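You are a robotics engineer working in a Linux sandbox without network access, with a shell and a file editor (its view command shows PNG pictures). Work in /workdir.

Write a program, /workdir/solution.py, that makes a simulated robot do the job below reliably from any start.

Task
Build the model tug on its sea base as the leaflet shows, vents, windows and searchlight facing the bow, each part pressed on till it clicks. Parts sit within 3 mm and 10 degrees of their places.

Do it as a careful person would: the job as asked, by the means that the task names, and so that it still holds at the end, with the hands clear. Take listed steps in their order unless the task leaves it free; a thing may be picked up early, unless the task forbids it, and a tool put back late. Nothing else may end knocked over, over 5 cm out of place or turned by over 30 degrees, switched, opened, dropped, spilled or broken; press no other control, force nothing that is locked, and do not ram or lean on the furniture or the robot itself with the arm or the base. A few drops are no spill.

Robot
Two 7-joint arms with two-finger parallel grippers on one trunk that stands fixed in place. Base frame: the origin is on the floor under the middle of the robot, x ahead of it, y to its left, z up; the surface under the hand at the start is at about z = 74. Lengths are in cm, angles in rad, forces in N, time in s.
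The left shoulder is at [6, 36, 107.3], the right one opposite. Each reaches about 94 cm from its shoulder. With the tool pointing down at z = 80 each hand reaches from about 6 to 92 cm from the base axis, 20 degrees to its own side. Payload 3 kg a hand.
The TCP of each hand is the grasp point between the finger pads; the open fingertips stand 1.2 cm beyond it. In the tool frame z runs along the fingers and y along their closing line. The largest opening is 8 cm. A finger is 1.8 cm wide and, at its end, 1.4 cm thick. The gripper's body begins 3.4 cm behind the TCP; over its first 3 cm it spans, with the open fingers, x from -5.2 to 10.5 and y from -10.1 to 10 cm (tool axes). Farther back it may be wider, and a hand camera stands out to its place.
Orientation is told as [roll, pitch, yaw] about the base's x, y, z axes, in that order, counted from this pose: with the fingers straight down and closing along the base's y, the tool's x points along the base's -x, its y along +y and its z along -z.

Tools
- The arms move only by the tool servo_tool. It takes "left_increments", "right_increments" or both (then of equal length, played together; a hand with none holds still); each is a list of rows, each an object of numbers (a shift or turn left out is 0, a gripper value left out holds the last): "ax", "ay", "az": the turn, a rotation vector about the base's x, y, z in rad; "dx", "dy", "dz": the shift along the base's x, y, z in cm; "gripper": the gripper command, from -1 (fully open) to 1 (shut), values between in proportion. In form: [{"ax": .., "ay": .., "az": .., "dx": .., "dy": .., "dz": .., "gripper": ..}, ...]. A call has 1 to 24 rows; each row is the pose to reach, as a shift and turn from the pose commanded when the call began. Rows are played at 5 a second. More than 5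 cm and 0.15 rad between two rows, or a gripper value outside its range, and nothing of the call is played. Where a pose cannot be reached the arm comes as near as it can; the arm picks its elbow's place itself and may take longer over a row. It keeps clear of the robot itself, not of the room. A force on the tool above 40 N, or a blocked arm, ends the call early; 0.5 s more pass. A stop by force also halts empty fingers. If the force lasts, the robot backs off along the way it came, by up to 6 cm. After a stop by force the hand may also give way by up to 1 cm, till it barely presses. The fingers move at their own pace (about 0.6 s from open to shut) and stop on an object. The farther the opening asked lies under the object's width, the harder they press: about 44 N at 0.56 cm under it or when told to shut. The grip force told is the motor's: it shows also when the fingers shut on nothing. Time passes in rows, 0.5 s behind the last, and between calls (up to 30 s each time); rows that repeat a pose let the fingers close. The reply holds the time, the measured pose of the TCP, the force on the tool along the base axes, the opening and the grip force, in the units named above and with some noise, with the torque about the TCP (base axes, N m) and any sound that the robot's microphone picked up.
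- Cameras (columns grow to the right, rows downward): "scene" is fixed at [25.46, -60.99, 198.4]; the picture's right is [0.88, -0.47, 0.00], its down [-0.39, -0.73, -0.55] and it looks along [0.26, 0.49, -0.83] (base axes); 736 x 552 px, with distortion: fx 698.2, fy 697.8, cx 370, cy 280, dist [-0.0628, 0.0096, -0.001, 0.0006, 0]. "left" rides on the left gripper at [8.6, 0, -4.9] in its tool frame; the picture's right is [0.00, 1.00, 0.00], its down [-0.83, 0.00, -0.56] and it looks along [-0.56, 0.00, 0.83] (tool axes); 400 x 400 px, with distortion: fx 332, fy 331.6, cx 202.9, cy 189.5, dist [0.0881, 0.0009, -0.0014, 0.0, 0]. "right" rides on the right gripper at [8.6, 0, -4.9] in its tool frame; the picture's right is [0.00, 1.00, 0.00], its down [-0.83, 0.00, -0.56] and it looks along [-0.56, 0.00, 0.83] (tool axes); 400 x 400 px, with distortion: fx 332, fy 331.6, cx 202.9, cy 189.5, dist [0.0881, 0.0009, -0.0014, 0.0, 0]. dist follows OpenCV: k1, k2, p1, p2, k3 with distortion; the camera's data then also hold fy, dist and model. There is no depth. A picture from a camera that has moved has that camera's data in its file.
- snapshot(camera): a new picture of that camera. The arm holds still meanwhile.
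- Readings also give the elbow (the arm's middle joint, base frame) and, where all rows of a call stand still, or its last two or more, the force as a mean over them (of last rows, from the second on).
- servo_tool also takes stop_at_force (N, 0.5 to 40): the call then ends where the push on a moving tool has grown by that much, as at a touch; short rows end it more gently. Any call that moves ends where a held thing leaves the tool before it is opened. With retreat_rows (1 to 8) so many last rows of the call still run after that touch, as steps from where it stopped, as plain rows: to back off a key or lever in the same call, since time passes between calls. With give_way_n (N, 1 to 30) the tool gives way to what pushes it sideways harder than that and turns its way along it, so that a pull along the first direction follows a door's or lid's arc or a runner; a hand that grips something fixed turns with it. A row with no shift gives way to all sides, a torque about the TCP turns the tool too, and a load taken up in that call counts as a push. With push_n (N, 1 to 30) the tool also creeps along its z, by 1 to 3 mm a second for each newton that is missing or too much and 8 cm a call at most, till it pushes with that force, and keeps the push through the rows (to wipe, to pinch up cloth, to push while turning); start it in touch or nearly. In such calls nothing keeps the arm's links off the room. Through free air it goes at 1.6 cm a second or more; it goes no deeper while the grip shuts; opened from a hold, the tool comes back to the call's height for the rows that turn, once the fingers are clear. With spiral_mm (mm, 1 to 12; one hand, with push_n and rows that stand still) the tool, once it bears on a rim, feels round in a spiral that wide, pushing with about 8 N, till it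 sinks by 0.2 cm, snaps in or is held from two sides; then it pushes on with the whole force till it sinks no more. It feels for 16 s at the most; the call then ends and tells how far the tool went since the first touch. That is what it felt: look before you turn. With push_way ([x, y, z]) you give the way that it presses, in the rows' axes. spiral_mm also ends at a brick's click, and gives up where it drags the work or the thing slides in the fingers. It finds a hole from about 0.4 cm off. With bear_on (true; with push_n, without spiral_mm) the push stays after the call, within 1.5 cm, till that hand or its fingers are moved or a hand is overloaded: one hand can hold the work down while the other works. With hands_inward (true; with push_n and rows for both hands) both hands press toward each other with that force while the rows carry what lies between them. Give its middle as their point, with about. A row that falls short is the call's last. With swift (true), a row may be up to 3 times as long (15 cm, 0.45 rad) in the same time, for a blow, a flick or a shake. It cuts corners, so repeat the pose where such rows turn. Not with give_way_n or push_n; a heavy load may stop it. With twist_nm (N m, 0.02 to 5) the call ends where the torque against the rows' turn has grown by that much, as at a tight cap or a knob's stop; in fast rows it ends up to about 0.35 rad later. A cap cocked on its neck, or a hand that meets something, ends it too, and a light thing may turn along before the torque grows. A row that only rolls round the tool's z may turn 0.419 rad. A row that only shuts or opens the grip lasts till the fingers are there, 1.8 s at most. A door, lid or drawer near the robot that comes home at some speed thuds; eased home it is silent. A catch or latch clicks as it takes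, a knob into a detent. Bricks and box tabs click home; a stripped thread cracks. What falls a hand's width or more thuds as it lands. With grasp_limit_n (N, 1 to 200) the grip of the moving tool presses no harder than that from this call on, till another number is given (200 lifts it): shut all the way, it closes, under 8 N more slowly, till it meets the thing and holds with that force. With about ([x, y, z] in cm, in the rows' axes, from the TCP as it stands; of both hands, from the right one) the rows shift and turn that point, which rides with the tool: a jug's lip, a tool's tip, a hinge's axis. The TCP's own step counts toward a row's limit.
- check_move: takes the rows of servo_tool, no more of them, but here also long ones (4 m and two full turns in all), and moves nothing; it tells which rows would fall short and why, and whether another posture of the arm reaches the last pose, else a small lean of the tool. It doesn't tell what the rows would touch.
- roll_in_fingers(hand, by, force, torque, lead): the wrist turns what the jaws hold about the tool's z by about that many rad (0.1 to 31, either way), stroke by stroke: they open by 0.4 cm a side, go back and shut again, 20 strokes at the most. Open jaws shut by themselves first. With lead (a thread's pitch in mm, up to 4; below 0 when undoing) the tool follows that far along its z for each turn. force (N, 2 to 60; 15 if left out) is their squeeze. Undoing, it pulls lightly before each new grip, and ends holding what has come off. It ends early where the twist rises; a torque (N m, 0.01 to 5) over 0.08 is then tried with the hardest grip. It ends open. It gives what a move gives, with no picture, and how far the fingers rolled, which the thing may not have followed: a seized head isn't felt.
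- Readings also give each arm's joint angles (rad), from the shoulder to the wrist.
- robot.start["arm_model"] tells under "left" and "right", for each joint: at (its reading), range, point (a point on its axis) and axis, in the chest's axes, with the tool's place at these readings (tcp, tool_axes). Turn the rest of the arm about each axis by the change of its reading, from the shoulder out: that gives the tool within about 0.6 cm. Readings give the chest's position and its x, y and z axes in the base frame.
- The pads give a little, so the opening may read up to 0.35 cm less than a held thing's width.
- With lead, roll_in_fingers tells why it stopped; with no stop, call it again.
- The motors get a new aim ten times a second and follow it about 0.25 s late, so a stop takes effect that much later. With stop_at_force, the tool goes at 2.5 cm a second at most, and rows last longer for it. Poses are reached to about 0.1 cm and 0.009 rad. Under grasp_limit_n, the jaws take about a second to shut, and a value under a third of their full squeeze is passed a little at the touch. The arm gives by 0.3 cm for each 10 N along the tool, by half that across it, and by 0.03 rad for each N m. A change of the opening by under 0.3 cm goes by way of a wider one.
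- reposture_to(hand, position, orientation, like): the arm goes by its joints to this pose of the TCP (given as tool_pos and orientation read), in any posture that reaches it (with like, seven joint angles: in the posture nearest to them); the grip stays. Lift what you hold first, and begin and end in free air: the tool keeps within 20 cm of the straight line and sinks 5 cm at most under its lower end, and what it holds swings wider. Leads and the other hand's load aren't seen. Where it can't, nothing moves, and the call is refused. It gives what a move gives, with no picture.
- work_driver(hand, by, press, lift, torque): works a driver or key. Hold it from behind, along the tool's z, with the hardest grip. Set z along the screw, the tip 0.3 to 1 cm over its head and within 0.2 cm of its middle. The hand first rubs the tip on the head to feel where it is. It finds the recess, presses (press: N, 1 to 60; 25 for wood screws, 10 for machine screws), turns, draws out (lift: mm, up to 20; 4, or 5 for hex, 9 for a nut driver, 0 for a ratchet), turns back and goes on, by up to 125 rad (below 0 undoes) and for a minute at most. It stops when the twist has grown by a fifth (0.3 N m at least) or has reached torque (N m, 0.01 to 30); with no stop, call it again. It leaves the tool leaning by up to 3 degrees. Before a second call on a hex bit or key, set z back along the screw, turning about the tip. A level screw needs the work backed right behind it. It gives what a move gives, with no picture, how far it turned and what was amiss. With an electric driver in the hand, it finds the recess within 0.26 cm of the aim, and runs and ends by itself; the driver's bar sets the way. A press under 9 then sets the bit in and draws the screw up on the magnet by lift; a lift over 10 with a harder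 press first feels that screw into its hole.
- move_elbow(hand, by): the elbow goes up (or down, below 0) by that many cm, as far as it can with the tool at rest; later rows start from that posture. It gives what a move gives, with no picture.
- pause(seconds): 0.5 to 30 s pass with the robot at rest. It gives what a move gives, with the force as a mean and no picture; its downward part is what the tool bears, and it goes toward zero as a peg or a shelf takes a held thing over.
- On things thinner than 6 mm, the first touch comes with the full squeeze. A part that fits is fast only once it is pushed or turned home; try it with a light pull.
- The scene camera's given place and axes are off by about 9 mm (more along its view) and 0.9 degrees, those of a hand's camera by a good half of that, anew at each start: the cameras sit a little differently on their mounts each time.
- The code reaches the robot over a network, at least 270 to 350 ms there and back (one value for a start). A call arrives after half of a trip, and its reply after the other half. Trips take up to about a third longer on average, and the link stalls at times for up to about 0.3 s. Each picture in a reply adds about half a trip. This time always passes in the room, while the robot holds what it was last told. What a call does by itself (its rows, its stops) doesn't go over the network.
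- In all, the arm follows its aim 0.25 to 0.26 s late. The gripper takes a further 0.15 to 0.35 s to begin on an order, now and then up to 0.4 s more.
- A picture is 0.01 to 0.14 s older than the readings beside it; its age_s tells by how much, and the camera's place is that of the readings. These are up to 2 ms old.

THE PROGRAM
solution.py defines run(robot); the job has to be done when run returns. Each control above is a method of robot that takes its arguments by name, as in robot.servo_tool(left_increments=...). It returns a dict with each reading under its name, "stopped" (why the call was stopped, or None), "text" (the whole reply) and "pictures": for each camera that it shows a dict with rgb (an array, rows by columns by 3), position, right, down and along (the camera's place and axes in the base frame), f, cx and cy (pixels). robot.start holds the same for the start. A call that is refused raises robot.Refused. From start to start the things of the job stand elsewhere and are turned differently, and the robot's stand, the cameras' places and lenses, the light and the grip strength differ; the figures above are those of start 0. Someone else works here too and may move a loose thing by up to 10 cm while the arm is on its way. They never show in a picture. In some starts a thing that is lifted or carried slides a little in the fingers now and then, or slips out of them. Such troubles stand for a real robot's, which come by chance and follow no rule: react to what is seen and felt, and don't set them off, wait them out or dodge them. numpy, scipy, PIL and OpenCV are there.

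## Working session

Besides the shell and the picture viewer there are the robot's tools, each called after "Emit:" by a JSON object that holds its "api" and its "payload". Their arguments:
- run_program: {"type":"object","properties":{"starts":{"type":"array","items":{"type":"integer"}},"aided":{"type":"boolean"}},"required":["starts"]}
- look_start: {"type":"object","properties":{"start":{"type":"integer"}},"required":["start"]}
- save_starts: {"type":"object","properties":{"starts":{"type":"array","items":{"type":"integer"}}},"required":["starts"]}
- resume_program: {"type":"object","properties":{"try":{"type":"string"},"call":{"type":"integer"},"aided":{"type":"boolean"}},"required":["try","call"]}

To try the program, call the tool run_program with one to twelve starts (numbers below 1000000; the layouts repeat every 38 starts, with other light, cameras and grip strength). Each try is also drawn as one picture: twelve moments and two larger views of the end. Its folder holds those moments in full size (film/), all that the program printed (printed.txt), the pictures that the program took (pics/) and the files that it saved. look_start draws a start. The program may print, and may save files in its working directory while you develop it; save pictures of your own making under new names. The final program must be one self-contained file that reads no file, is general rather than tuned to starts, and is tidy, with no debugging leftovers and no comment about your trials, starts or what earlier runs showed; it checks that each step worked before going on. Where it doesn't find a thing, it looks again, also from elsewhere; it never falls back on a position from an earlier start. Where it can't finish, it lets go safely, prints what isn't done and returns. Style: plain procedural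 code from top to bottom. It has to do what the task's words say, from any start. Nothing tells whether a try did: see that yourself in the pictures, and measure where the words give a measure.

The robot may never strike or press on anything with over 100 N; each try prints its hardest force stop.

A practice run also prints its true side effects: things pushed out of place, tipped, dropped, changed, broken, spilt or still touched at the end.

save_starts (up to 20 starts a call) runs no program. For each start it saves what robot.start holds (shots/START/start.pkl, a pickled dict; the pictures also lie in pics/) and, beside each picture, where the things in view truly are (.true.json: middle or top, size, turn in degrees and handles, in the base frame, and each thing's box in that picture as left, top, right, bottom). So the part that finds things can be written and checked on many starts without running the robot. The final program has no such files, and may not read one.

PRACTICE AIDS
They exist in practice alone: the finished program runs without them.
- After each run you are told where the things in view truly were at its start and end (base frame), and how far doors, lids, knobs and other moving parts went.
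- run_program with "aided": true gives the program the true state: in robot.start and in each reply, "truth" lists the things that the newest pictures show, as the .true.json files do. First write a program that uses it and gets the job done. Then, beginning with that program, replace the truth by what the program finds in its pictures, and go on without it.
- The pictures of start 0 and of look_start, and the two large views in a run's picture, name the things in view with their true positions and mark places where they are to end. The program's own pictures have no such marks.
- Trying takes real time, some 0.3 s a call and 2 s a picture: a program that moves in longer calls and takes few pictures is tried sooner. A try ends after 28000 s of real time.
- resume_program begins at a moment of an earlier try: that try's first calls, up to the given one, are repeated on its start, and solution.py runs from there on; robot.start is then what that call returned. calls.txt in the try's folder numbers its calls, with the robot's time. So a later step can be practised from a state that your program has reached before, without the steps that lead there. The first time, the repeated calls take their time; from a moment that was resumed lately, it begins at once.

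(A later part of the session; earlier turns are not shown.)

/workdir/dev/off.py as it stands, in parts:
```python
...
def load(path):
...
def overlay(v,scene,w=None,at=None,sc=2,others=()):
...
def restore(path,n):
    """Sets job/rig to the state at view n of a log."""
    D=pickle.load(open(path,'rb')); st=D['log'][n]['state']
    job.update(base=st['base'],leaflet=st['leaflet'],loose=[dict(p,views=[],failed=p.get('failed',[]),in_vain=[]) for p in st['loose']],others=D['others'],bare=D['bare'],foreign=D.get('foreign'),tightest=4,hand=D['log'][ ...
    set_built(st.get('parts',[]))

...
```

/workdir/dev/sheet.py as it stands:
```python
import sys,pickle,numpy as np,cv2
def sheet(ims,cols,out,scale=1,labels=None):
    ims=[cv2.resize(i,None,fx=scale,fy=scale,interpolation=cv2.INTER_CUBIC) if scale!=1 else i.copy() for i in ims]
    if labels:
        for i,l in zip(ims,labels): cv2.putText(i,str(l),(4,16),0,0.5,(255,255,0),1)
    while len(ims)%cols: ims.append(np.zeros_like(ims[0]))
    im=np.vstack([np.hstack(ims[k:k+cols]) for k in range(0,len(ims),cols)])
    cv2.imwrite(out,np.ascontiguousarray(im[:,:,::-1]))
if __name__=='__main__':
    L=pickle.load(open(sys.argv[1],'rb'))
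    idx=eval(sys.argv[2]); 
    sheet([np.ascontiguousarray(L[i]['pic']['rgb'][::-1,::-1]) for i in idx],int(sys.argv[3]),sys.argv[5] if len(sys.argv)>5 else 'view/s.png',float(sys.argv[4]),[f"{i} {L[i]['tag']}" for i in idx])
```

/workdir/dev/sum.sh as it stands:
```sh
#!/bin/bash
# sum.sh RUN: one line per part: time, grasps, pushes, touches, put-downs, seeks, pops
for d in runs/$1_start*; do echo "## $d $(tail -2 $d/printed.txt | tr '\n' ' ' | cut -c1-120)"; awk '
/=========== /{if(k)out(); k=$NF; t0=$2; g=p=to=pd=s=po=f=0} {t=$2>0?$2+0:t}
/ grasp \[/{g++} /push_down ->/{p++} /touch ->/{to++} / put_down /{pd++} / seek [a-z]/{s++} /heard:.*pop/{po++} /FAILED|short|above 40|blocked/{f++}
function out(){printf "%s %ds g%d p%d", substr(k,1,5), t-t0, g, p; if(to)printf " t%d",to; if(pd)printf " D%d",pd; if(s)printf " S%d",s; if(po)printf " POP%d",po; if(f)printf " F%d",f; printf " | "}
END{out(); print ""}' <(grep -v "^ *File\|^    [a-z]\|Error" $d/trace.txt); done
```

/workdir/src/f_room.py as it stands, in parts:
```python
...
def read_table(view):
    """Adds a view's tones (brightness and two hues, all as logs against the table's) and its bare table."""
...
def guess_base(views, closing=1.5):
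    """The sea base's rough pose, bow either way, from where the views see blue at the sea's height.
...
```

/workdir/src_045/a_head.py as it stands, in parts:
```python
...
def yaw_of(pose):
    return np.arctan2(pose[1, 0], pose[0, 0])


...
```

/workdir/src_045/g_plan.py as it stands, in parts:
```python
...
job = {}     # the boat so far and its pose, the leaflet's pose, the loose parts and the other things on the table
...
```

Emit:
{"api": "run_program", "payload": {"starts": [132,133,134,135,136,137,138,139,102,103,114,117], "aided": true}}

```text
start 132: the program ran to its end; ended at 1000 s after 405 calls; force stops 0; side effects: none; picture: runs/047_start132/film.png
truly, at the start (base frame, cm): model sea base middle [51.8, 12.7, 75.6], turned 79.0 degrees; model hull middle [77.6, 13.5, 76.0], turned -84.0 degrees; deckhouse middle [77.2, 41.9, 75.5], turned 114.0 degrees; wheelhouse middle [67.0, 37.3, 75.5], turned -121.0 degrees; wheelhouse roof middle [67.8, 21.0, 75.1], turned -127.0 degrees; cowl vent middle [64.0, -15.8, 75.9], turned -107.0 degrees; cowl vent middle [74.7, -19.8, 75.9], turned -155.0 degrees; model smokestack middle [67.3, 9.0, 76.9], turned -48.0 degrees; lifeboat middle [71.9, -4.6, 74.6], turned 151.0 degrees; model winch middle [64.7, -10.7, 75.0], turned 121.0 degrees; model mast middle [49.6, -14.2, 78.8], turned -141.0 degrees; model buoy middle [71.9, 29.9, 75.9], turned 168.0 degrees; black-based power valve middle [70.1, -29.1, 79.6], turned -125.0 degrees; small green-based valve middle [64.1, -29.1, 77.5], turned -110.0 degrees; pointer knob middle [56.2, -30.0, 75.0], turned -55.0 degrees; black-based power valve middle [76.5, -29.1, 79.6], turned -65.0 degrees
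truly, at the end (base frame, cm): model sea base middle [51.7, 12.7, 75.6], turned 79.0 degrees; model hull middle [50.6, 12.9, 78.4], turned 79.0 degrees; deckhouse middle [50.6, 12.9, 81.0], turned 79.0 degrees; wheelhouse middle [51.5, 17.8, 83.2], turned 79.0 degrees; wheelhouse roof middle [51.5, 17.8, 85.4], turned 79.0 degrees; cowl vent middle [49.1, 11.0, 83.6], turned 76.0 degrees; cowl vent middle [51.2, 10.6, 83.6], turned 79.0 degrees; model smokestack middle [50.7, 13.9, 84.6], turned 169.0 degrees; lifeboat middle [49.6, 7.9, 82.3], turned -101.0 degrees; model winch middle [48.7, 3.3, 80.5], turned 78.0 degrees; model mast middle [52.3, 21.9, 84.3], turned 78.0 degrees; model buoy middle [57.7, 20.9, 78.3], turned 79.0 degrees; pointer knob middle [56.2, -30.0, 75.0], turned -55.0 degrees; small green-based valve middle [64.1, -29.1, 77.5], turned -110.0 degrees; black-based power valve middle [70.1, -29.1, 79.6], turned -125.0 degrees; red speaker capsule middle [48.8, 60.0, 74.8], turned -90.0 degrees
heard 11 snap 0 pop

start 133: the program ran to its end; ended at 1076 s after 420 calls; force stops 0; side effects: none; picture: runs/047_start133/film.png
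truly, at the start (base frame, cm): model sea base middle [56.8, 7.4, 75.6], turned -171.0 degrees; model hull middle [81.4, 1.1, 76.0], turned -87.0 degrees; deckhouse middle [71.1, 37.5, 75.5], turned 63.0 degrees; wheelhouse middle [62.2, 24.6, 75.5], turned 162.0 degrees; wheelhouse roof middle [47.5, 35.0, 75.1], turned -7.0 degrees; cowl vent middle [65.7, -10.5, 75.9], turned 143.0 degrees; cowl vent middle [85.0, -26.8, 75.9], turned 114.0 degrees; model smokestack middle [81.0, -23.8, 76.9], turned -180.0 degrees; lifeboat middle [59.0, -7.4, 74.6], turned -41.0 degrees; model winch middle [71.7, -20.7, 75.0], turned -117.0 degrees; model mast middle [47.9, -19.4, 78.8], turned 38.0 degrees; model buoy middle [79.4, 22.5, 75.9], turned 62.0 degrees; pointer knob middle [61.2, -40.0, 75.0], turned -55.0 degrees; small green-based valve middle [69.1, -39.1, 77.5], turned -110.0 degrees; black-based power valve middle [75.1, -39.1, 79.6], turned -125.0 degrees; pointer knob middle [61.2, -46.6, 75.0], turned -115.0 degrees
truly, at the end (base frame, cm): model sea base middle [56.7, 7.4, 75.6], turned -171.0 degrees; model hull middle [56.9, 6.2, 78.4], turned -171.0 degrees; deckhouse middle [56.9, 6.2, 81.0], turned -171.0 degrees; wheelhouse middle [52.0, 5.4, 83.2], turned -171.0 degrees; wheelhouse roof middle [52.0, 5.4, 85.4], turned -171.0 degrees; cowl vent middle [59.3, 5.5, 83.6], turned -170.0 degrees; cowl vent middle [58.9, 7.6, 83.6], turned -170.0 degrees; model smokestack middle [55.9, 6.0, 84.6], turned -172.0 degrees; lifeboat middle [62.0, 7.0, 82.3], turned -171.0 degrees; model winch middle [66.6, 7.7, 80.5], turned 9.0 degrees; model mast middle [47.9, 4.8, 84.3], turned -171.0 degrees; model buoy middle [47.0, 10.1, 78.3], turned 98.0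 degrees; red speaker capsule middle [53.8, 50.0, 74.8], turned -90.0 degrees; pointer knob middle [61.2, -40.0, 75.0], turned -55.0 degrees
heard 11 snap 0 pop

start 134: the program ran to its end; ended at 1096 s after 414 calls; force stops 0; side effects: none; picture: runs/047_start134/film.png
truly, at the start (base frame, cm): model sea base middle [58.9, -1.7, 75.6], turned 176.0 degrees; model hull middle [87.4, 3.6, 76.0], turned -94.0 degrees; deckhouse middle [85.5, 29.8, 75.5], turned 54.0 degrees; wheelhouse middle [66.1, 11.4, 75.5], turned 36.0 degrees; wheelhouse roof middle [64.7, 23.2, 75.1], turned 92.0 degrees; cowl vent middle [79.0, 5.3, 75.9], turned 116.0 degrees; cowl vent middle [69.2, -20.3, 75.9], turned 97.0 degrees; model smokestack middle [61.8, -29.6, 76.9], turned -56.0 degrees; lifeboat middle [61.8, -20.7, 74.6], turned 14.0 degrees; model winch middle [73.3, -27.0, 75.0], turned 78.0 degrees; model mast middle [82.4, -23.5, 78.8], turned -175.0 degrees; model buoy middle [59.2, 13.6, 75.9], turned -90.0 degrees; pointer knob middle [66.2, -40.0, 75.0], turned -55.0 degrees; small green-based valve middle [74.1, -39.1, 77.5], turned -110.0 degrees; pointer knob middle [66.2, -46.6, 75.0], turned -115.0 degrees; small green-based valve middle [74.1, -45.5, 77.5], turned -60.0 degrees
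truly, at the end (base frame, cm): model sea base middle [58.8, -1.8, 75.6], turned 176.0 degrees; model hull middle [58.7, -3.0, 78.4], turned 176.0 degrees; deckhouse middle [58.7, -3.0, 81.0], turned 176.0 degrees; wheelhouse middle [53.7, -2.6, 83.2], turned 177.0 degrees; wheelhouse roof middle [53.7, -2.6, 85.4], turned 176.0 degrees; cowl vent middle [60.9, -4.1, 83.6], turned 176.0 degrees; cowl vent middle [61.0, -2.0, 83.6], turned 176.0 degrees; model smokestack middle [57.7, -2.9, 84.6], turned -94.0 degrees; lifeboat middle [63.8, -3.3, 82.3], turned -4.0 degrees; model winch middle [68.5, -3.6, 80.5], turned 177.0 degrees; model mast middle [49.6, -2.4, 84.3], turned 177.0 degrees; model buoy middle [49.9, 3.1, 78.3], turned -98.0 degrees; pointer knob middle [66.2, -40.0, 75.0], turned -55.0 degrees; small green-based valve middle [74.1, -39.1, 77.5], turned -110.0 degrees
heard 12 snap 1 pop

start 135: the program ran to its end; ended at 1286 s after 521 calls; force stops 0; side effects: none; picture: runs/047_start135/film.png
truly, at the start (base frame, cm): model sea base middle [64.9, 8.6, 75.6], turned -90.0 degrees; model hull middle [77.5, 8.0, 76.0], turned -88.0 degrees; deckhouse middle [64.3, 42.8, 75.5], turned 137.0 degrees; wheelhouse middle [39.8, 29.9, 75.5], turned -124.0 degrees; wheelhouse roof middle [38.9, 16.5, 75.1], turned -93.0 degrees; cowl vent middle [52.2, -24.2, 75.9], turned -180.0 degrees; cowl vent middle [58.9, -23.4, 75.9], turned -120.0 degrees; model smokestack middle [75.4, -15.9, 76.9], turned 27.0 degrees; lifeboat middle [67.3, -22.5, 74.6], turned -31.0 degrees; model winch middle [46.4, 9.2, 75.0], turned 96.0 degrees; model mast middle [46.1, -8.4, 78.8], turned 144.0 degrees; model buoy middle [80.8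, 36.6, 75.9], turned -98.0 degrees; small green-based valve middle [64.1, -34.1, 77.5], turned -110.0 degrees; black-based power valve middle [70.1, -34.1, 79.6], turned -125.0 degrees; pointer knob middle [56.2, -35.0, 75.0], turned -55.0 degrees; black-based power valve middle [76.5, -34.1, 79.6], turned -65.0 degrees
truly, at the end (base frame, cm): model sea base middle [64.9, 8.6, 75.6], turned -90.0 degrees; model hull middle [66.1, 8.6, 78.4], turned -90.0 degrees; deckhouse middle [66.1, 8.6, 81.0], turned -90.0 degrees; wheelhouse middle [66.0, 3.6, 83.2], turned -91.0 degrees; wheelhouse roof middle [66.0, 3.6, 85.4], turned -91.0 degrees; cowl vent middle [65.0, 10.8, 83.6], turned -91.0 degrees; cowl vent middle [67.1, 10.8, 83.6], turned -89.0 degrees; model smokestack middle [66.1, 7.6, 84.6], turned 91.0 degrees; lifeboat middle [66.1, 13.7, 82.3], turned 90.0 degrees; model winch middle [66.1, 18.4, 80.5], turned 90.0 degrees; model mast middle [66.0, -0.5, 84.3], turned -91.0 degrees; model buoy middle [60.5, -0.6, 78.3], turned 1.0 degrees; small green-based valve middle [64.1, -34.1, 77.5], turned -110.0 degrees; black-based power valve middle [70.1, -34.1, 79.6], turned -125.0 degrees; pointer knob middle [56.2, -35.0, 75.0], turned -55.0 degrees; small green-based valve middle [64.1, -40.5, 77.5], turned -60.0 degrees
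heard 13 snap 2 pop

start 136: the program ran to its end; ended at 1035 s after 415 calls; force stops 0; side effects: none; picture: runs/047_start136/film.png
truly, at the start (base frame, cm): model sea base middle [61.2, -7.2, 75.6], turned -91.0 degrees; model hull middle [78.7, -7.1, 76.0], turned -87.0 degrees; deckhouse middle [75.8, 20.6, 75.5], turned -130.0 degrees; wheelhouse middle [43.4, 5.1, 75.5], turned -162.0 degrees; wheelhouse roof middle [56.9, 24.3, 75.1], turned 81.0 degrees; cowl vent middle [66.1, -32.4, 75.9], turned -99.0 degrees; cowl vent middle [72.4, -29.1, 75.9], turned -139.0 degrees; model smokestack middle [48.8, -40.2, 76.9], turned 93.0 degrees; lifeboat middle [57.7, -28.6, 74.6], turned 43.0 degrees; model winch middle [48.9, -3.6, 75.0], turned 119.0 degrees; model mast middle [76.3, -32.8, 78.8], turned 104.0 degrees; model buoy middle [66.7, 14.1, 75.9], turned 136.0 degrees; small green-based valve middle [64.1, -49.1, 77.5], turned -110.0 degrees; pointer knob middle [56.2, -50.0, 75.0], turned -55.0 degrees; black-based power valve middle [70.1, -49.1, 79.6], turned -125.0 degrees; small green-based valve middle [64.1, -55.5, 77.5], turned -60.0 degrees
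truly, at the end (base frame, cm): model sea base middle [61.1, -7.2, 75.6], turned -91.0 degrees; model hull middle [62.3, -7.2, 78.4], turned -91.0 degrees; deckhouse middle [62.3, -7.2, 81.0], turned -92.0 degrees; wheelhouse middle [62.2, -12.2, 83.2], turned -91.0 degrees; wheelhouse roof middle [62.2, -12.2, 85.4], turned -91.0 degrees; cowl vent middle [63.5, -5.1, 83.6], turned -91.0 degrees; cowl vent middle [61.4, -5.0, 83.6], turned -95.0 degrees; model smokestack middle [62.3, -8.2, 84.6], turned -92.0 degrees; lifeboat middle [62.5, -2.1, 82.3], turned 88.0 degrees; model winch middle [62.6, 2.6, 80.5], turned 89.0 degrees; model mast middle [62.1, -16.3, 84.3], turned -91.0 degrees; model buoy middle [56.6, -16.3, 78.3], turned -89.0 degrees; small green-based valve middle [64.1, -49.1, 77.5], turned -110.0 degrees; pointer knob middle [56.2, -50.0, 75.0], turned -55.0 degrees; red speaker capsule middle [48.8, 40.0, 74.8], turned -90.0 degrees; black-based power valve middle [70.1, -49.1, 79.6], turned -125.0 degrees
heard 11 snap 0 pop

start 137: the program ran to its end; ended at 931 s after 353 calls; force stops 0; side effects: none; picture: runs/047_start137/film.png
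truly, at the start (base frame, cm): model sea base middle [58.4, 10.8, 75.6], turned -40.0 degrees; model hull middle [82.4, 6.8, 76.0], turned -88.0 degrees; deckhouse middle [82.1, 37.6, 75.5], turned -83.0 degrees; wheelhouse middle [55.8, 34.6, 75.5], turned 40.0 degrees; wheelhouse roof middle [66.2, 33.3, 75.1], turned 83.0 degrees; cowl vent middle [62.7, -9.9, 75.9], turned 8.0 degrees; cowl vent middle [56.7, -26.1, 75.9], turned 88.0 degrees; model smokestack middle [74.3, -9.3, 76.9], turned 127.0 degrees; lifeboat middle [68.0, -11.0, 74.6], turned 136.0 degrees; model winch middle [75.6, -18.0, 75.0], turned -140.0 degrees; model mast middle [56.0, -8.9, 78.8], turned -94.0 degrees; model buoy middle [63.4, 40.4, 75.9], turned 1.0 degrees; pointer knob middle [61.2, -35.0, 75.0], turned -55.0 degrees; small green-based valve middle [69.1, -34.1, 77.5], turned -110.0 degrees; pointer knob middle [61.2, -41.6, 75.0], turned -115.0 degrees; black-based power valve middle [75.1, -34.1, 79.6], turned -125.0 degrees
truly, at the end (base frame, cm): model sea base middle [58.4, 10.8, 75.6], turned -40.0 degrees; model hull middle [59.1, 11.7, 78.4], turned -40.0 degrees; deckhouse middle [59.1, 11.7, 81.0], turned -40.0 degrees; wheelhouse middle [62.9, 8.5, 83.2], turned -41.0 degrees; wheelhouse roof middle [62.9, 8.5, 85.4], turned -41.0 degrees; cowl vent middle [58.1, 14.0, 83.6], turned -37.0 degrees; cowl vent middle [56.8, 12.4, 83.6], turned -38.0 degrees; model smokestack middle [59.9, 11.1, 84.6], turned -130.0 degrees; lifeboat middle [55.3, 15.0, 82.3], turned -40.0 degrees; model winch middle [51.7, 18.1, 80.5], turned 139.0 degrees; model mast middle [66.1, 5.9, 84.3], turned 139.0 degrees; model buoy middle [62.6, 1.6, 78.3], turned -41.0 degrees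; red speaker capsule middle [53.8, 55.0, 74.8], turned -90.0 degrees; pointer knob middle [61.2, -35.0, 75.0], turned -55.0 degrees; small green-based valve middle [69.1, -34.1, 77.5], turned -110.0 degrees
heard 11 snap 0 pop

start 138: the program ran to its end; ended at 2307 s after 909 calls; force stops 0; side effects: none; picture: runs/047_start138/film.png
truly, at the start (base frame, cm): model sea base middle [58.5, 3.3, 75.6], turned 13.0 degrees; model hull middle [82.2, -1.5, 76.0], turned -90.0 degrees; deckhouse middle [73.9, 26.8, 75.5], turned -176.0 degrees; wheelhouse middle [67.1, 19.8, 75.5], turned -95.0 degrees; wheelhouse roof middle [55.7, 22.6, 75.1], turned 12.0 degrees; cowl vent middle [66.5, -23.5, 75.9], turned 132.0 degrees; cowl vent middle [73.9, -31.0, 75.9], turned -97.0 degrees; model smokestack middle [77.9, -21.4, 76.9], turned -24.0 degrees; lifeboat middle [56.2, -31.7, 74.6], turned -174.0 degrees; model winch middle [72.6, -26.2, 75.0], turned -43.0 degrees; model mast middle [84.9, -34.7, 78.8], turned -71.0 degrees; model buoy middle [75.4, 19.9, 75.9], turned 14.0 degrees; pointer knob middle [61.2, -45.0, 75.0], turned -55.0 degrees; small green-based valve middle [69.1, -44.1, 77.5], turned -110.0 degrees; black-based power valve middle [75.1, -44.1, 79.6], turned -125.0 degrees; pointer knob middle [61.2, -51.6, 75.0], turned -115.0 degrees
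truly, at the end (base frame, cm): model sea base middle [58.4, 3.3, 75.6], turned 13.0 degrees; model hull middle [58.1, 4.5, 78.4], turned 13.0 degrees; deckhouse middle [58.1, 4.5, 81.0], turned 13.0 degrees; wheelhouse middle [63.0, 5.6, 83.2], turned 13.0 degrees; wheelhouse roof middle [63.0, 5.6, 85.4], turned 13.0 degrees; cowl vent middle [55.7, 5.0, 83.6], turned 15.0 degrees; cowl vent middle [56.2, 3.0, 83.6], turned 13.0 degrees; model smokestack middle [59.1, 4.7, 84.6], turned -77.0 degrees; lifeboat middle [53.1, 3.3, 82.3], turned -167.0 degrees; model winch middle [48.6, 2.2, 80.5], turned -168.0 degrees; model mast middle [67.0, 6.6, 84.3], turned 12.0 degrees; model buoy middle [68.3, 1.2, 78.3], turned 99.0 degrees; red speaker capsule middle [53.8, 45.0, 74.8], turned -90.0 degrees; baffle ring middle [64.0, 46.0, 74.8], turned -90.0 degrees
heard 11 snap 0 pop

start 139: the program ran to its end; ended at 1021 s after 407 calls; force stops 0; side effects: none; picture: runs/047_start139/film.png
truly, at the start (base frame, cm): model sea base middle [67.6, 3.1, 75.6], turned -89.0 degrees; model hull middle [81.3, -0.9, 76.0], turned 92.0 degrees; deckhouse middle [79.1, 27.9, 75.5], turned -165.0 degrees; wheelhouse middle [57.9, 25.7, 75.5], turned 60.0 degrees; wheelhouse roof middle [63.4, 35.8, 75.1], turned 105.0 degrees; cowl vent middle [81.6, -17.7, 75.9], turned 84.0 degrees; cowl vent middle [45.2, -6.7, 75.9], turned 83.0 degrees; model smokestack middle [56.4, 0.6, 76.9], turned -116.0 degrees; lifeboat middle [73.0, -23.0, 74.6], turned 21.0 degrees; model winch middle [55.9, -21.6, 75.0], turned 126.0 degrees; model mast middle [65.5, -23.5, 78.8], turned -96.0 degrees; model buoy middle [63.8, 27.2, 75.9], turned -126.0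 degrees; small green-based valve middle [69.1, -39.1, 77.5], turned -110.0 degrees; black-based power valve middle [75.1, -39.1, 79.6], turned -125.0 degrees; pointer knob middle [61.2, -40.0, 75.0], turned -55.0 degrees; red speaker capsule middle [53.8, 50.0, 74.8], turned -90.0 degrees
truly, at the end (base frame, cm): model sea base middle [67.5, 2.9, 75.6], turned -90.0 degrees; model hull middle [68.7, 2.9, 78.4], turned -90.0 degrees; deckhouse middle [68.7, 2.9, 81.0], turned -90.0 degrees; wheelhouse middle [68.7, -2.1, 83.2], turned -90.0 degrees; wheelhouse roof middle [68.7, -2.1, 85.4], turned -90.0 degrees; cowl vent middle [69.7, 5.1, 83.6], turned -87.0 degrees; cowl vent middle [67.6, 5.1, 83.6], turned -89.0 degrees; model smokestack middle [68.7, 1.9, 84.6], turned -179.0 degrees; lifeboat middle [68.7, 8.0, 82.3], turned 91.0 degrees; model winch middle [68.7, 12.7, 80.5], turned 90.0 degrees; model mast middle [68.7, -6.2, 84.3], turned 91.0 degrees; model buoy middle [63.2, -6.4, 78.3], turned 91.0 degrees; small green-based valve middle [69.1, -39.1, 77.5], turned -110.0 degrees; pointer knob middle [61.2, -40.0, 75.0], turned -55.0 degrees; black-based power valve middle [75.1, -39.1, 79.6], turned -125.0 degrees; red speaker capsule middle [53.8, 50.0, 74.8], turned -90.0 degrees
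heard 11 snap 0 pop

start 102: the program ran to its end; ended at 1138 s after 439 calls; force stops 0; side effects: none; picture: runs/047_start102/film.png
truly, at the start (base frame, cm): model sea base middle [47.2, -10.0, 75.6], turned 19.0 degrees; model hull middle [77.0, -6.4, 76.0], turned -93.0 degrees; deckhouse middle [73.8, 20.2, 75.5], turned 165.0 degrees; wheelhouse middle [39.5, 11.6, 75.5], turned -154.0 degrees; wheelhouse roof middle [52.7, 5.8, 75.1], turned 88.0 degrees; cowl vent middle [69.8, -27.5, 75.9], turned 108.0 degrees; cowl vent middle [57.1, -27.3, 75.9], turned -48.0 degrees; model smokestack middle [69.8, -38.2, 76.9], turned -10.0 degrees; lifeboat middle [62.9, -29.0, 74.6], turned 150.0 degrees; model winch middle [73.9, -26.2, 75.0], turned -151.0 degrees; model mast middle [50.5, -30.7, 78.8], turned 84.0 degrees; model buoy middle [78.8, 10.7, 75.9], turned -122.0 degrees; small green-based valve middle [64.1, -49.1, 77.5], turned -110.0 degrees; black-based power valve middle [70.1, -49.1, 79.6], turned -125.0 degrees; pointer knob middle [56.2, -50.0, 75.0], turned -55.0 degrees; small green-based valve middle [64.1, -55.5, 77.5], turned -60.0 degrees
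truly, at the end (base frame, cm): model sea base middle [47.1, -10.0, 75.6], turned 19.0 degrees; model hull middle [46.7, -8.9, 78.4], turned 19.0 degrees; deckhouse middle [46.7, -8.9, 81.0], turned 19.0 degrees; wheelhouse middle [51.4, -7.3, 83.2], turned 19.0 degrees; wheelhouse roof middle [51.4, -7.3, 85.4], turned 18.0 degrees; cowl vent middle [45.0, -10.6, 83.6], turned 19.0 degrees; cowl vent middle [44.3, -8.6, 83.6], turned 20.0 degrees; model smokestack middle [47.7, -8.6, 84.6], turned -160.0 degrees; lifeboat middle [41.9, -10.5, 82.3], turned 18.0 degrees; model winch middle [37.4, -12.1, 80.5], turned -161.0 degrees; model mast middle [55.3, -5.9, 84.3], turned 19.0 degrees; model buoy middle [57.2, -11.2, 78.3], turned 19.0 degrees; pointer knob middle [56.2, -50.0, 75.0], turned -55.0 degrees; small green-based valve middle [64.1, -49.1, 77.5], turned -110.0 degrees; red speaker capsule middle [48.8, 40.0, 74.8], turned -90.0 degrees; pointer knob middle [56.2, -56.6, 75.0], turned -115.0 degrees
heard 12 snap 1 pop

start 103: the program ran to its end; ended at 236 s after 102 calls; force stops 0; side effects: none; picture: runs/047_start103/film.png
truly, at the start (base frame, cm): model sea base middle [57.8, 5.4, 75.6], turned -90.0 degrees; model hull middle [77.4, 8.2, 76.0], turned -91.0 degrees; deckhouse middle [73.6, 34.7, 75.5], turned -1.0 degrees; wheelhouse middle [69.6, 24.5, 75.5], turned -31.0 degrees; wheelhouse roof middle [50.0, 32.0, 75.1], turned 135.0 degrees; cowl vent middle [70.8, 3.2, 75.9], turned -12.0 degrees; cowl vent middle [66.1, -20.6, 75.9], turned 157.0 degrees; model smokestack middle [72.7, -18.8, 76.9], turned 0.0 degrees; lifeboat middle [47.0, -17.4, 74.6], turned 110.0 degrees; model winch middle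 [77.6, -32.9, 75.0], turned -131.0 degrees; model mast middle [61.5, -33.4, 78.8], turned -102.0 degrees; model buoy middle [57.5, 32.1, 75.9], turned 40.0 degrees; small green-based valve middle [64.1, -39.1, 77.5], turned -110.0 degrees; pointer knob middle [56.2, -40.0, 75.0], turned -55.0 degrees; black-based power valve middle [70.1, -39.1, 79.6], turned -125.0 degrees; small green-based valve middle [64.1, -45.5, 77.5], turned -60.0 degrees
truly, at the end (base frame, cm): model sea base middle [60.1, -0.6, 75.6], turned -95.0 degrees; model hull middle [77.4, 8.2, 76.0], turned -91.0 degrees; deckhouse middle [73.6, 34.7, 75.5], turned -1.0 degrees; wheelhouse middle [69.6, 24.5, 75.5], turned -31.0 degrees; wheelhouse roof middle [50.0, 32.0, 75.1], turned 135.0 degrees; cowl vent middle [70.8, 3.2, 75.9], turned -12.0 degrees; cowl vent middle [66.1, -20.6, 75.9], turned 157.0 degrees; model smokestack middle [72.7, -18.8, 76.9], turned 0.0 degrees; lifeboat middle [47.0, -17.4, 74.6], turned 110.0 degrees; model winch middle [77.6, -32.9, 75.0], turned -131.0 degrees; model mast middle [61.5, -33.4, 78.8], turned -102.0 degrees; model buoy middle [57.5, 32.1, 75.9], turned 40.0 degrees; red speaker capsule middle [48.8, 50.0, 74.8], turned -90.0 degrees; small green-based valve middle [64.1, -39.1, 77.5], turned -110.0 degrees; pointer knob middle [56.2, -40.0, 75.0], turned -55.0 degrees; black-based power valve middle [70.1, -39.1, 79.6], turned -125.0 degrees
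FAILED hull
Not done: hull, deckhouse, port vent, starboard vent, lifeboat, smokestack, wheelhouse, roof, mast, winch, buoy
heard 0 snap 0 pop

start 114: the program ran to its end; ended at 1398 s after 546 calls; force stops 0; side effects: none; picture: runs/047_start114/film.png
truly, at the start (base frame, cm): model sea base middle [59.3, 6.7, 75.6], turned -13.0 degrees; model hull middle [82.4, 12.9, 76.0], turned -93.0 degrees; deckhouse middle [70.9, 30.2, 75.5], turned -115.0 degrees; wheelhouse middle [52.8, 26.0, 75.5], turned 103.0 degrees; wheelhouse roof middle [58.8, 38.4, 75.1], turned -99.0 degrees; cowl vent middle [83.3, -20.7, 75.9], turned 55.0 degrees; cowl vent middle [42.4, -17.0, 75.9], turned -164.0 degrees; model smokestack middle [88.4, -25.1, 76.9], turned -112.0 degrees; lifeboat middle [75.5, -17.0, 74.6], turned -104.0 degrees; model winch middle [66.3, -15.8, 75.0], turned 32.0 degrees; model mast middle [71.3, -10.2, 78.8], turned -147.0 degrees; model buoy middle [90.8, 40.2, 75.9], turned -47.0 degrees; small green-based valve middle [69.1, -34.1, 77.5], turned -110.0 degrees; black-based power valve middle [75.1, -34.1, 79.6], turned -125.0 degrees; pointer knob middle [61.2, -35.0, 75.0], turned -55.0 degrees; small green-based valve middle [69.1, -40.5, 77.5], turned -60.0 degrees
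truly, at the end (base frame, cm): model sea base middle [59.3, 6.7, 75.6], turned -13.0 degrees; model hull middle [59.5, 7.9, 78.4], turned -13.0 degrees; deckhouse middle [59.5, 7.9, 81.0], turned -13.0 degrees; wheelhouse middle [64.4, 6.8, 83.2], turned -13.0 degrees; wheelhouse roof middle [64.4, 6.8, 85.4], turned -13.0 degrees; cowl vent middle [57.6, 9.4, 83.6], turned -12.0 degrees; cowl vent middle [57.2, 7.4, 83.6], turned -13.0 degrees; model smokestack middle [60.5, 7.7, 84.6], turned -103.0 degrees; lifeboat middle [54.6, 9.0, 82.3], turned -13.0 degrees; model winch middle [50.0, 10.1, 80.5], turned -13.0 degrees; model mast middle [68.4, 5.9, 84.3], turned 167.0 degrees; model buoy middle [67.3, 0.5, 78.3], turned 170.0 degrees; pointer knob middle [61.2, -35.0, 75.0], turned -55.0 degrees; small green-based valve middle [69.1, -34.1, 77.5], turned -110.0 degrees; black-based power valve middle [75.1, -34.1, 79.6], turned -125.0 degrees; red speaker capsule middle [53.8, 55.0, 74.8], turned -90.0 degrees
heard 11 snap 0 pop

start 117: the program ran to its end; ended at 908 s after 353 calls; force stops 0; side effects: none; picture: runs/047_start117/film.png
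truly, at the start (base frame, cm): model sea base middle [66.9, -9.1, 75.6], turned -87.0 degrees; model hull middle [80.1, -14.1, 76.0], turned -90.0 degrees; deckhouse middle [84.7, 21.4, 75.5], turned -45.0 degrees; wheelhouse middle [53.8, 24.2, 75.5], turned 48.0 degrees; wheelhouse roof middle [53.0, -12.5, 75.1], turned 105.0 degrees; cowl vent middle [50.4, -5.0, 75.9], turned 163.0 degrees; cowl vent middle [54.2, -18.8, 75.9], turned 87.0 degrees; model smokestack middle [50.8, -36.0, 76.9], turned -127.0 degrees; lifeboat middle [88.8, -39.1, 74.6], turned -172.0 degrees; model winch middle [69.1, -40.9, 75.0], turned -77.0 degrees; model mast middle [59.6, -42.4, 78.8], turned -38.0 degrees; model buoy middle [77.9, 7.1, 75.9], turned -93.0 degrees; red speaker capsule middle [53.8, 35.0, 74.8], turned -90.0 degrees; baffle ring middle [64.0, 36.0, 74.8], turned -90.0 degrees; radio module middle [53.5, 43.5, 74.6], turned -110.0 degrees; ear pad middle [76.5, 36.5, 75.3], turned -90.0 degrees
truly, at the end (base frame, cm): model sea base middle [66.8, -9.1, 75.6], turned -87.0 degrees; model hull middle [68.0, -9.0, 78.4], turned -87.0 degrees; deckhouse middle [68.0, -9.0, 81.0], turned -87.0 degrees; wheelhouse middle [68.3, -14.0, 83.2], turned -86.0 degrees; wheelhouse roof middle [68.3, -14.0, 85.4], turned -87.0 degrees; cowl vent middle [68.9, -6.8, 83.6], turned -87.0 degrees; cowl vent middle [66.8, -6.9, 83.6], turned -86.0 degrees; model smokestack middle [68.1, -10.0, 84.6], turned 3.0 degrees; lifeboat middle [67.7, -3.9, 82.3], turned 93.0 degrees; model winch middle [67.4, 0.8, 80.5], turned -87.0 degrees; model mast middle [68.6, -18.1, 84.3], turned 93.0 degrees; model buoy middle [63.1, -18.5, 78.3], turned 3.0 degrees; red speaker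 capsule middle [53.8, 35.0, 74.8], turned -90.0 degrees; baffle ring middle [64.0, 36.0, 74.8], turned -90.0 degrees
heard 12 snap 1 pop
```

```bash
cd /workdir; cut -c1-220 runs/047_start103/trace.txt; ls runs/047_start103/pics | tail -20
```

```text
 47    94 calibrate -> [57.91  5.5  74.  ] y-90.0 t0.0 [(array([ 0.28, -0.04,  0.39]), array([0.29, 0.85, 0.31])), (array([-0.35, -0.05,  0.77]), array([ 0.36,  0.53, -0.52]))]
 47    94 find_leaflet -> [83.48  2.98 74.  ] y-0.0 t0.0
 47    94 search -> hull 0.50[78.  8. 74.]t0 0.49[78.  8. 74.]t0 0.49[78.  8. 74.]t0
 47    94 search -> deckhouse 0.87[74. 35. 74.]t0 0.42[76. 35. 74.]t0 0.40[72. 35. 74.]t0
 47    94 search -> mast 0.52[ 62. -33.  74.]t0 0.07[81.  1. 74.]t0 0.05[82. 23. 74.]t0
 47    94 search -> smokestack 0.56[ 73. -19.  74.]t0
 47    94 search -> roof 0.72[50. 32. 74.]t0 0.14[85. 42. 74.]t0 0.12[85. 41. 74.]t0
 47    94 search -> wheelhouse 0.64[70. 25. 74.]t0 0.13[ 64. -37.  74.]t0 0.12[ 63. -36.  74.]t0
 47    94 search -> buoy 0.61[58. 32. 74.]t0 0.08[48. 50. 74.]t0 0.07[48. 50. 74.]t0
 47    94 search -> vent 0.81[71.  3. 74.]t0 0.76[ 66. -21.  74.]t0 0.15[95. 41. 74.]t0
 47    94 search -> vent 0.76[ 66. -21.  74.]t0 0.25[97. 41. 74.]t0 0.25[98. 41. 74.]t0
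 47    94 search -> lifeboat 0.56[ 47. -17.  74.]t0 0.05[ 47. -16.  74.]t0 0.03[49. 49. 74.]t0
 47    94 search -> winch 0.53[ 78. -33.  74.]t0 0.15[ 56. -47.  74.]t0 0.15[ 56. -47.  74.]t0
 75   176 calibrate_closely -> 0.72 [57.9  5.5 74. ] y-90.0 t0.0 | err [-2.24  6.11  0.05] y5.0 tilt 0 [(array([ 0.31, -0.05,  0.42]), array([0.24, 0.75, 0.38])), (array([-0.34, -0.03,  0.77]), array([ 0.41,  0.49, -0.53
 75   176 fit_part =========== hull
 81   194  refit_boat -> False #[32] share 0.1 [57.9  5.5 74. ] y-90.0 t0.0 | err [-2.24  6.11  0.05] y5.0 tilt 0
 95   221  find_boat -> False 0.29 [57.9  5.5 74. ] y-90.0 t0.0
 95   221 fit_part -> False
102   235 refit_boat -> False #[39, 40] share 0.21 [57.9  5.5 74. ] y-90.0 t0.0 | err [-2.24  6.11  0.05] y5.0 tilt 0
098_right.json
098_right.png
105_left.json
105_left.png
109_left.json
109_left.png
111_left.json
111_left.png
113_left.json
113_left.png
117_left.json
117_left.png
119_left.json
119_left.png
121_left.json
121_left.png
126_left.json
126_left.png
129_right.json
129_right.png
```

```bash
cd /workdir && dev/sum.sh 047; grep -h "find_boat" runs/0[34]*/trace.txt | cut -c1-100
```

```text
## runs/047_start102 heard 12 snap 1 pop 
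hull 67s g1 p1 | deckh 61s g1 p1 | vent 42s g1 p1 | vent 40s g1 p1 | lifeb 43s g1 p1 | smoke 120s g2 p2 D1 | wheel 103s g1 p3 t2 POP1 | roof 50s g1 p1 t1 F1 | mast 50s g1 p1 | winch 38s g1 p1 | buoy 341s g3 p2 D1 S2 F2 | 
## runs/047_start103 Not done: hull, deckhouse, port vent, starboard vent, lifeboat, smokestack, wheelhouse, roof, mast, winch, buoy heard 0 
hull 59s g0 p0 | 
## runs/047_start114 heard 11 snap 0 pop 
hull 57s g1 p1 | deckh 63s g1 p1 | vent 80s g1 p3 | vent 67s g1 p3 | lifeb 39s g1 p1 | smoke 92s g1 p1 | wheel 237s g3 p2 D1 S2 F2 | roof 122s g2 p1 t1 S1 F2 | mast 62s g1 p3 | winch 37s g1 p1 | buoy 362s g4 p3 D2 S3 F2 | 
## runs/047_start117 heard 12 snap 1 pop 
hull 41s g1 p1 | deckh 56s g1 p1 | vent 48s g1 p1 | vent 43s g1 p1 | lifeb 75s g1 p3 | smoke 100s g1 p3 | wheel 100s g1 p4 t2 POP1 | roof 62s g1 p1 t1 | mast 42s g1 p1 | winch 44s g1 p1 | buoy 110s g1 p1 | 
## runs/047_start132 heard 11 snap 0 pop 
hull 119s g2 p2 D1 | deckh 41s g1 p1 | vent 45s g1 p1 | vent 50s g1 p1 | lifeb 41s g1 p1 | smoke 84s g1 p1 | wheel 44s g1 p1 | roof 53s g1 p1 t1 | mast 56s g1 p1 | winch 34s g1 p1 | buoy 254s g3 p2 D1 S2 F2 | 
## runs/047_start133 heard 11 snap 0 pop 
hull 83s g1 p3 t1 F1 | hull 126s g1 p1 S1 | deckh 43s g1 p1 | vent 47s g1 p1 | vent 40s g1 p1 | lifeb 38s g1 p1 | smoke 80s g1 p1 | wheel 42s g1 p1 | roof 170s g2 p1 t1 S1 F2 | mast 51s g1 p1 | winch 37s g1 p1 | buoy 137s g1 p1 F2 | 
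## runs/047_start134 heard 12 snap 1 pop 
hull 148s g1 p2 S1 | deckh 52s g1 p1 | vent 41s g1 p1 | vent 61s g1 p2 | lifeb 40s g1 p1 | smoke 87s g1 p1 | wheel 47s g1 p1 | roof 86s g1 p2 t2 POP1 | mast 52s g1 p1 | winch 179s g3 p2 D1 S2 F2 | buoy 114s g1 p1 | 
## runs/047_start135 heard 13 snap 2 pop 
hull 56s g1 p1 | deckh 102s g2 p2 D1 | vent 60s g1 p3 | vent 48s g1 p1 | lifeb 46s g1 p1 | smoke 129s g1 p5 t2 POP1 | wheel 92s g2 p1 S1 | roof 55s g1 p1 t1 | mast 222s g3 p2 D1 S2 F2 | winch 39s g1 p1 | buoy 259s g3 p2 D1 S2 F1 | 
## runs/047_start136 heard 11 snap 0 pop 
hull 106s g1 p2 S1 | deckh 46s g1 p1 | vent 40s g1 p1 | vent 37s g1 p1 | lifeb 35s g1 p1 | smoke 102s g1 p3 | wheel 38s g1 p1 | roof 79s g1 p1 t1 | mast 49s g1 p1 | winch 49s g1 p1 | buoy 275s g3 p2 D1 S2 F2 | 
## runs/047_start137 heard 11 snap 0 pop 
hull 121s g2 p1 S1 | deckh 40s g1 p1 | vent 45s g1 p1 | vent 47s g1 p1 | lifeb 47s g1 p1 | smoke 104s g1 p3 | wheel 45s g1 p1 | roof 55s g1 p1 t1 | mast 54s g1 p1 | winch 40s g1 p1 | buoy 145s g1 p1 | 
## runs/047_start138 heard 11 snap 0 pop 
hull 72s g1 p1 | deckh 54s g1 p1 | vent 92s g2 p3 D1 | vent 557s g9 p4 D5 S7 F6 | lifeb 301s g5 p3 D3 S4 F4 | smoke 391s g5 p3 D3 S4 F4 | wheel 50s g1 p1 | roof 168s g2 p1 t1 S1 F2 | mast 46s g1 p1 | winch 229s g3 p1 D1 S2 F4 | buoy 166s g2 p2 D1 | 
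## runs/047_start139 heard 11 snap 0 pop 
hull 127s g2 p2 D1 | deckh 50s g1 p1 | vent 64s g1 p3 | vent 52s g1 p2 | lifeb 126s g2 p3 S1 F2 | smoke 86s g1 p1 | wheel 41s g1 p1 | roof 104s g2 p2 t1 D1 | mast 45s g1 p1 | winch 44s g1 p1 | buoy 101s g1 p1 | 
 77   216  find_boat -> True 0.93 [62.21  3.02 74.  ] y-89.9 t0.0
118   368  find_boat -> True 0.8 [62.33  7.38 74.  ] y-84.2 t0.0
 77   210  find_boat -> True 0.58 [51.87 12.7  74.  ] y79.1 t0.0
127   375  find_boat -> True 0.56 [51.87 12.7  74.  ] y79.1 t0.0
225   779  find_boat -> True 0.31 [51.85 12.71 74.  ] y79.1 t0.0
 77   217  find_boat -> True 0.93 [62.19  3.01 74.  ] y-89.9 t0.0
181   609  find_boat -> True 0.8 [62.35  7.38 74.  ] y-84.3 t0.0
 77   212  find_boat -> True 0.59 [51.84 12.71 74.  ] y79.1 t0.0
 97   250  find_boat -> True 0.84 [64.97  8.57 74.  ] y-90.4 t0.0
 80   220  find_boat -> True 0.91 [50.72 15.94 74.  ] y-38.7 t0.0
 75   200  find_boat -> True 0.84 [67.51  3.09 74.  ] y-89.6 t0.0
 77   205  find_boat -> True 0.93 [62.21  3.02 74.  ] y-89.9 t0.0
 77   192  find_boat -> True 0.92 [62.24  3.01 74.  ] y-90.0 t0.0
143   404  find_boat -> True 0.84 [64.73  7.63 74.  ] y-84.6 t0.0
166   452  find_boat -> True 0.74 [64.74  7.63 74.  ] y-84.6 t0.0
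 77   193  find_boat -> True 0.53 [51.84 12.72 74.  ] y79.1 t0.0
146   370  find_boat -> True 0.82 [65.03  8.61 74.  ] y-90.4 t0.0
 77   202  find_boat -> True 0.92 [62.25  3.   74.  ] y-90.0 t0.0
120   323  find_boat -> True 0.81 [62.27  7.4  74.  ] y-84.1 t0.0
 95   221  find_boat -> False 0.29 [57.9  5.5 74. ] y-90.0 t0.0
 85   203  find_boat -> True 0.63 [51.86 12.67 74.  ] y79.0 t0.0
106   246  find_boat -> True 0.82 [64.95  8.61 74.  ] y-90.4 t0.0
 83   199  find_boat -> True 0.84 [67.66  3.09 74.  ] y-89.2 t0.0
```

```bash
cd /workdir && cat > dev/t65.py <<'E'
exec(open('/workdir/dev/off.py').read())
p='runs/047_start103/log.pkl'
log,T=load(p); [read_table(v) for v in log]
for k,v in enumerate(log): print(k,v['tag'],v['hand'],v['call'],v['tool'][:3,3].round(),[(t['centre'],t['yaw']) for t in v['truth'] if t['name']=='model sea base'])
restore(p,33); ims=[]
for ns in ((33,34,35),(36,37,38)):
    views=[log[n] for n in ns]; g=guess_base(views,12); print(None if g is None else (g[:3,3],np.degrees(yaw_of(g))))
    ims.append(np.hstack([overlay(v,[(job['boat'],g)] if g is not None else [],sc=1) for v in views]))
cv2.imwrite('dev/o.png',np.vstack(ims)[...,::-1])
E
OPENBLAS_NUM_THREADS=1 python3 dev/t65.py | tail -24
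```

```text
19 look_down_on left 43 [62.  5. 95.] [([57.8, 5.4, 75.6], -90.0)]
20 look_down_on left 45 [56. 12. 94.] [([57.8, 5.4, 75.6], -90.0)]
21 look_down_on left 47 [54.  3. 95.] [([57.8, 5.4, 75.6], -90.0)]
22 survey left 49 [ 48.  53. 103.] [([57.8, 5.4, 75.6], -90.0)]
23 survey left 51 [ 68.  50. 103.] [([57.8, 5.4, 75.6], -90.0)]
24 survey right 54 [ 48. -53. 103.] [([57.8, 5.4, 75.6], -90.0)]
25 survey right 56 [ 68. -50. 103.] [([57.8, 5.4, 75.6], -90.0)]
26 calibrate_closely left 61 [56. -1. 84.] [([57.8, 5.4, 75.6], -90.0)]
27 calibrate_closely left 63 [56. -2. 84.] [([57.8, 5.4, 75.6], -90.0)]
28 calibrate_closely left 65 [57. -1. 84.] [([57.8, 5.4, 75.6], -90.0)]
29 calibrate_closely right 71 [57. -2. 84.] [([60.1, -0.6, 75.6], -95.0)]
30 calibrate_closely right 73 [56. -2. 84.] [([60.1, -0.6, 75.6], -95.0)]
31 calibrate_closely right 75 [56. -2. 84.] [([60.1, -0.6, 75.6], -95.0)]
32 fit_part left 81 [59.  8. 88.] [([60.1, -0.6, 75.6], -95.0)]
33 look_round left 84 [ 56.  22. 100.] [([60.1, -0.6, 75.6], -95.0)]
34 look_round left 86 [ 43.  14. 101.] [([60.1, -0.6, 75.6], -95.0)]
35 look_round left 88 [ 42.  -1. 101.] [([60.1, -0.6, 75.6], -95.0)]
36 look_round left 91 [ 55.  26. 105.] [([60.1, -0.6, 75.6], -95.0)]
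37 look_round left 93 [ 40.  16. 105.] [([60.1, -0.6, 75.6], -95.0)]
38 look_round left 95 [ 39.  -2. 105.] [([60.1, -0.6, 75.6], -95.0)]
39 stand_back left 99 [ 46.  29. 111.] [([60.1, -0.6, 75.6], -95.0)]
40 stand_back right 102 [ 48. -19. 111.] [([60.1, -0.6, 75.6], -95.0)]
(array([63.458,  1.899, 74.   ]), np.float64(66.6780588034367))
(array([63.492,  1.821, 74.   ]), np.float64(66.91791713581868))
```

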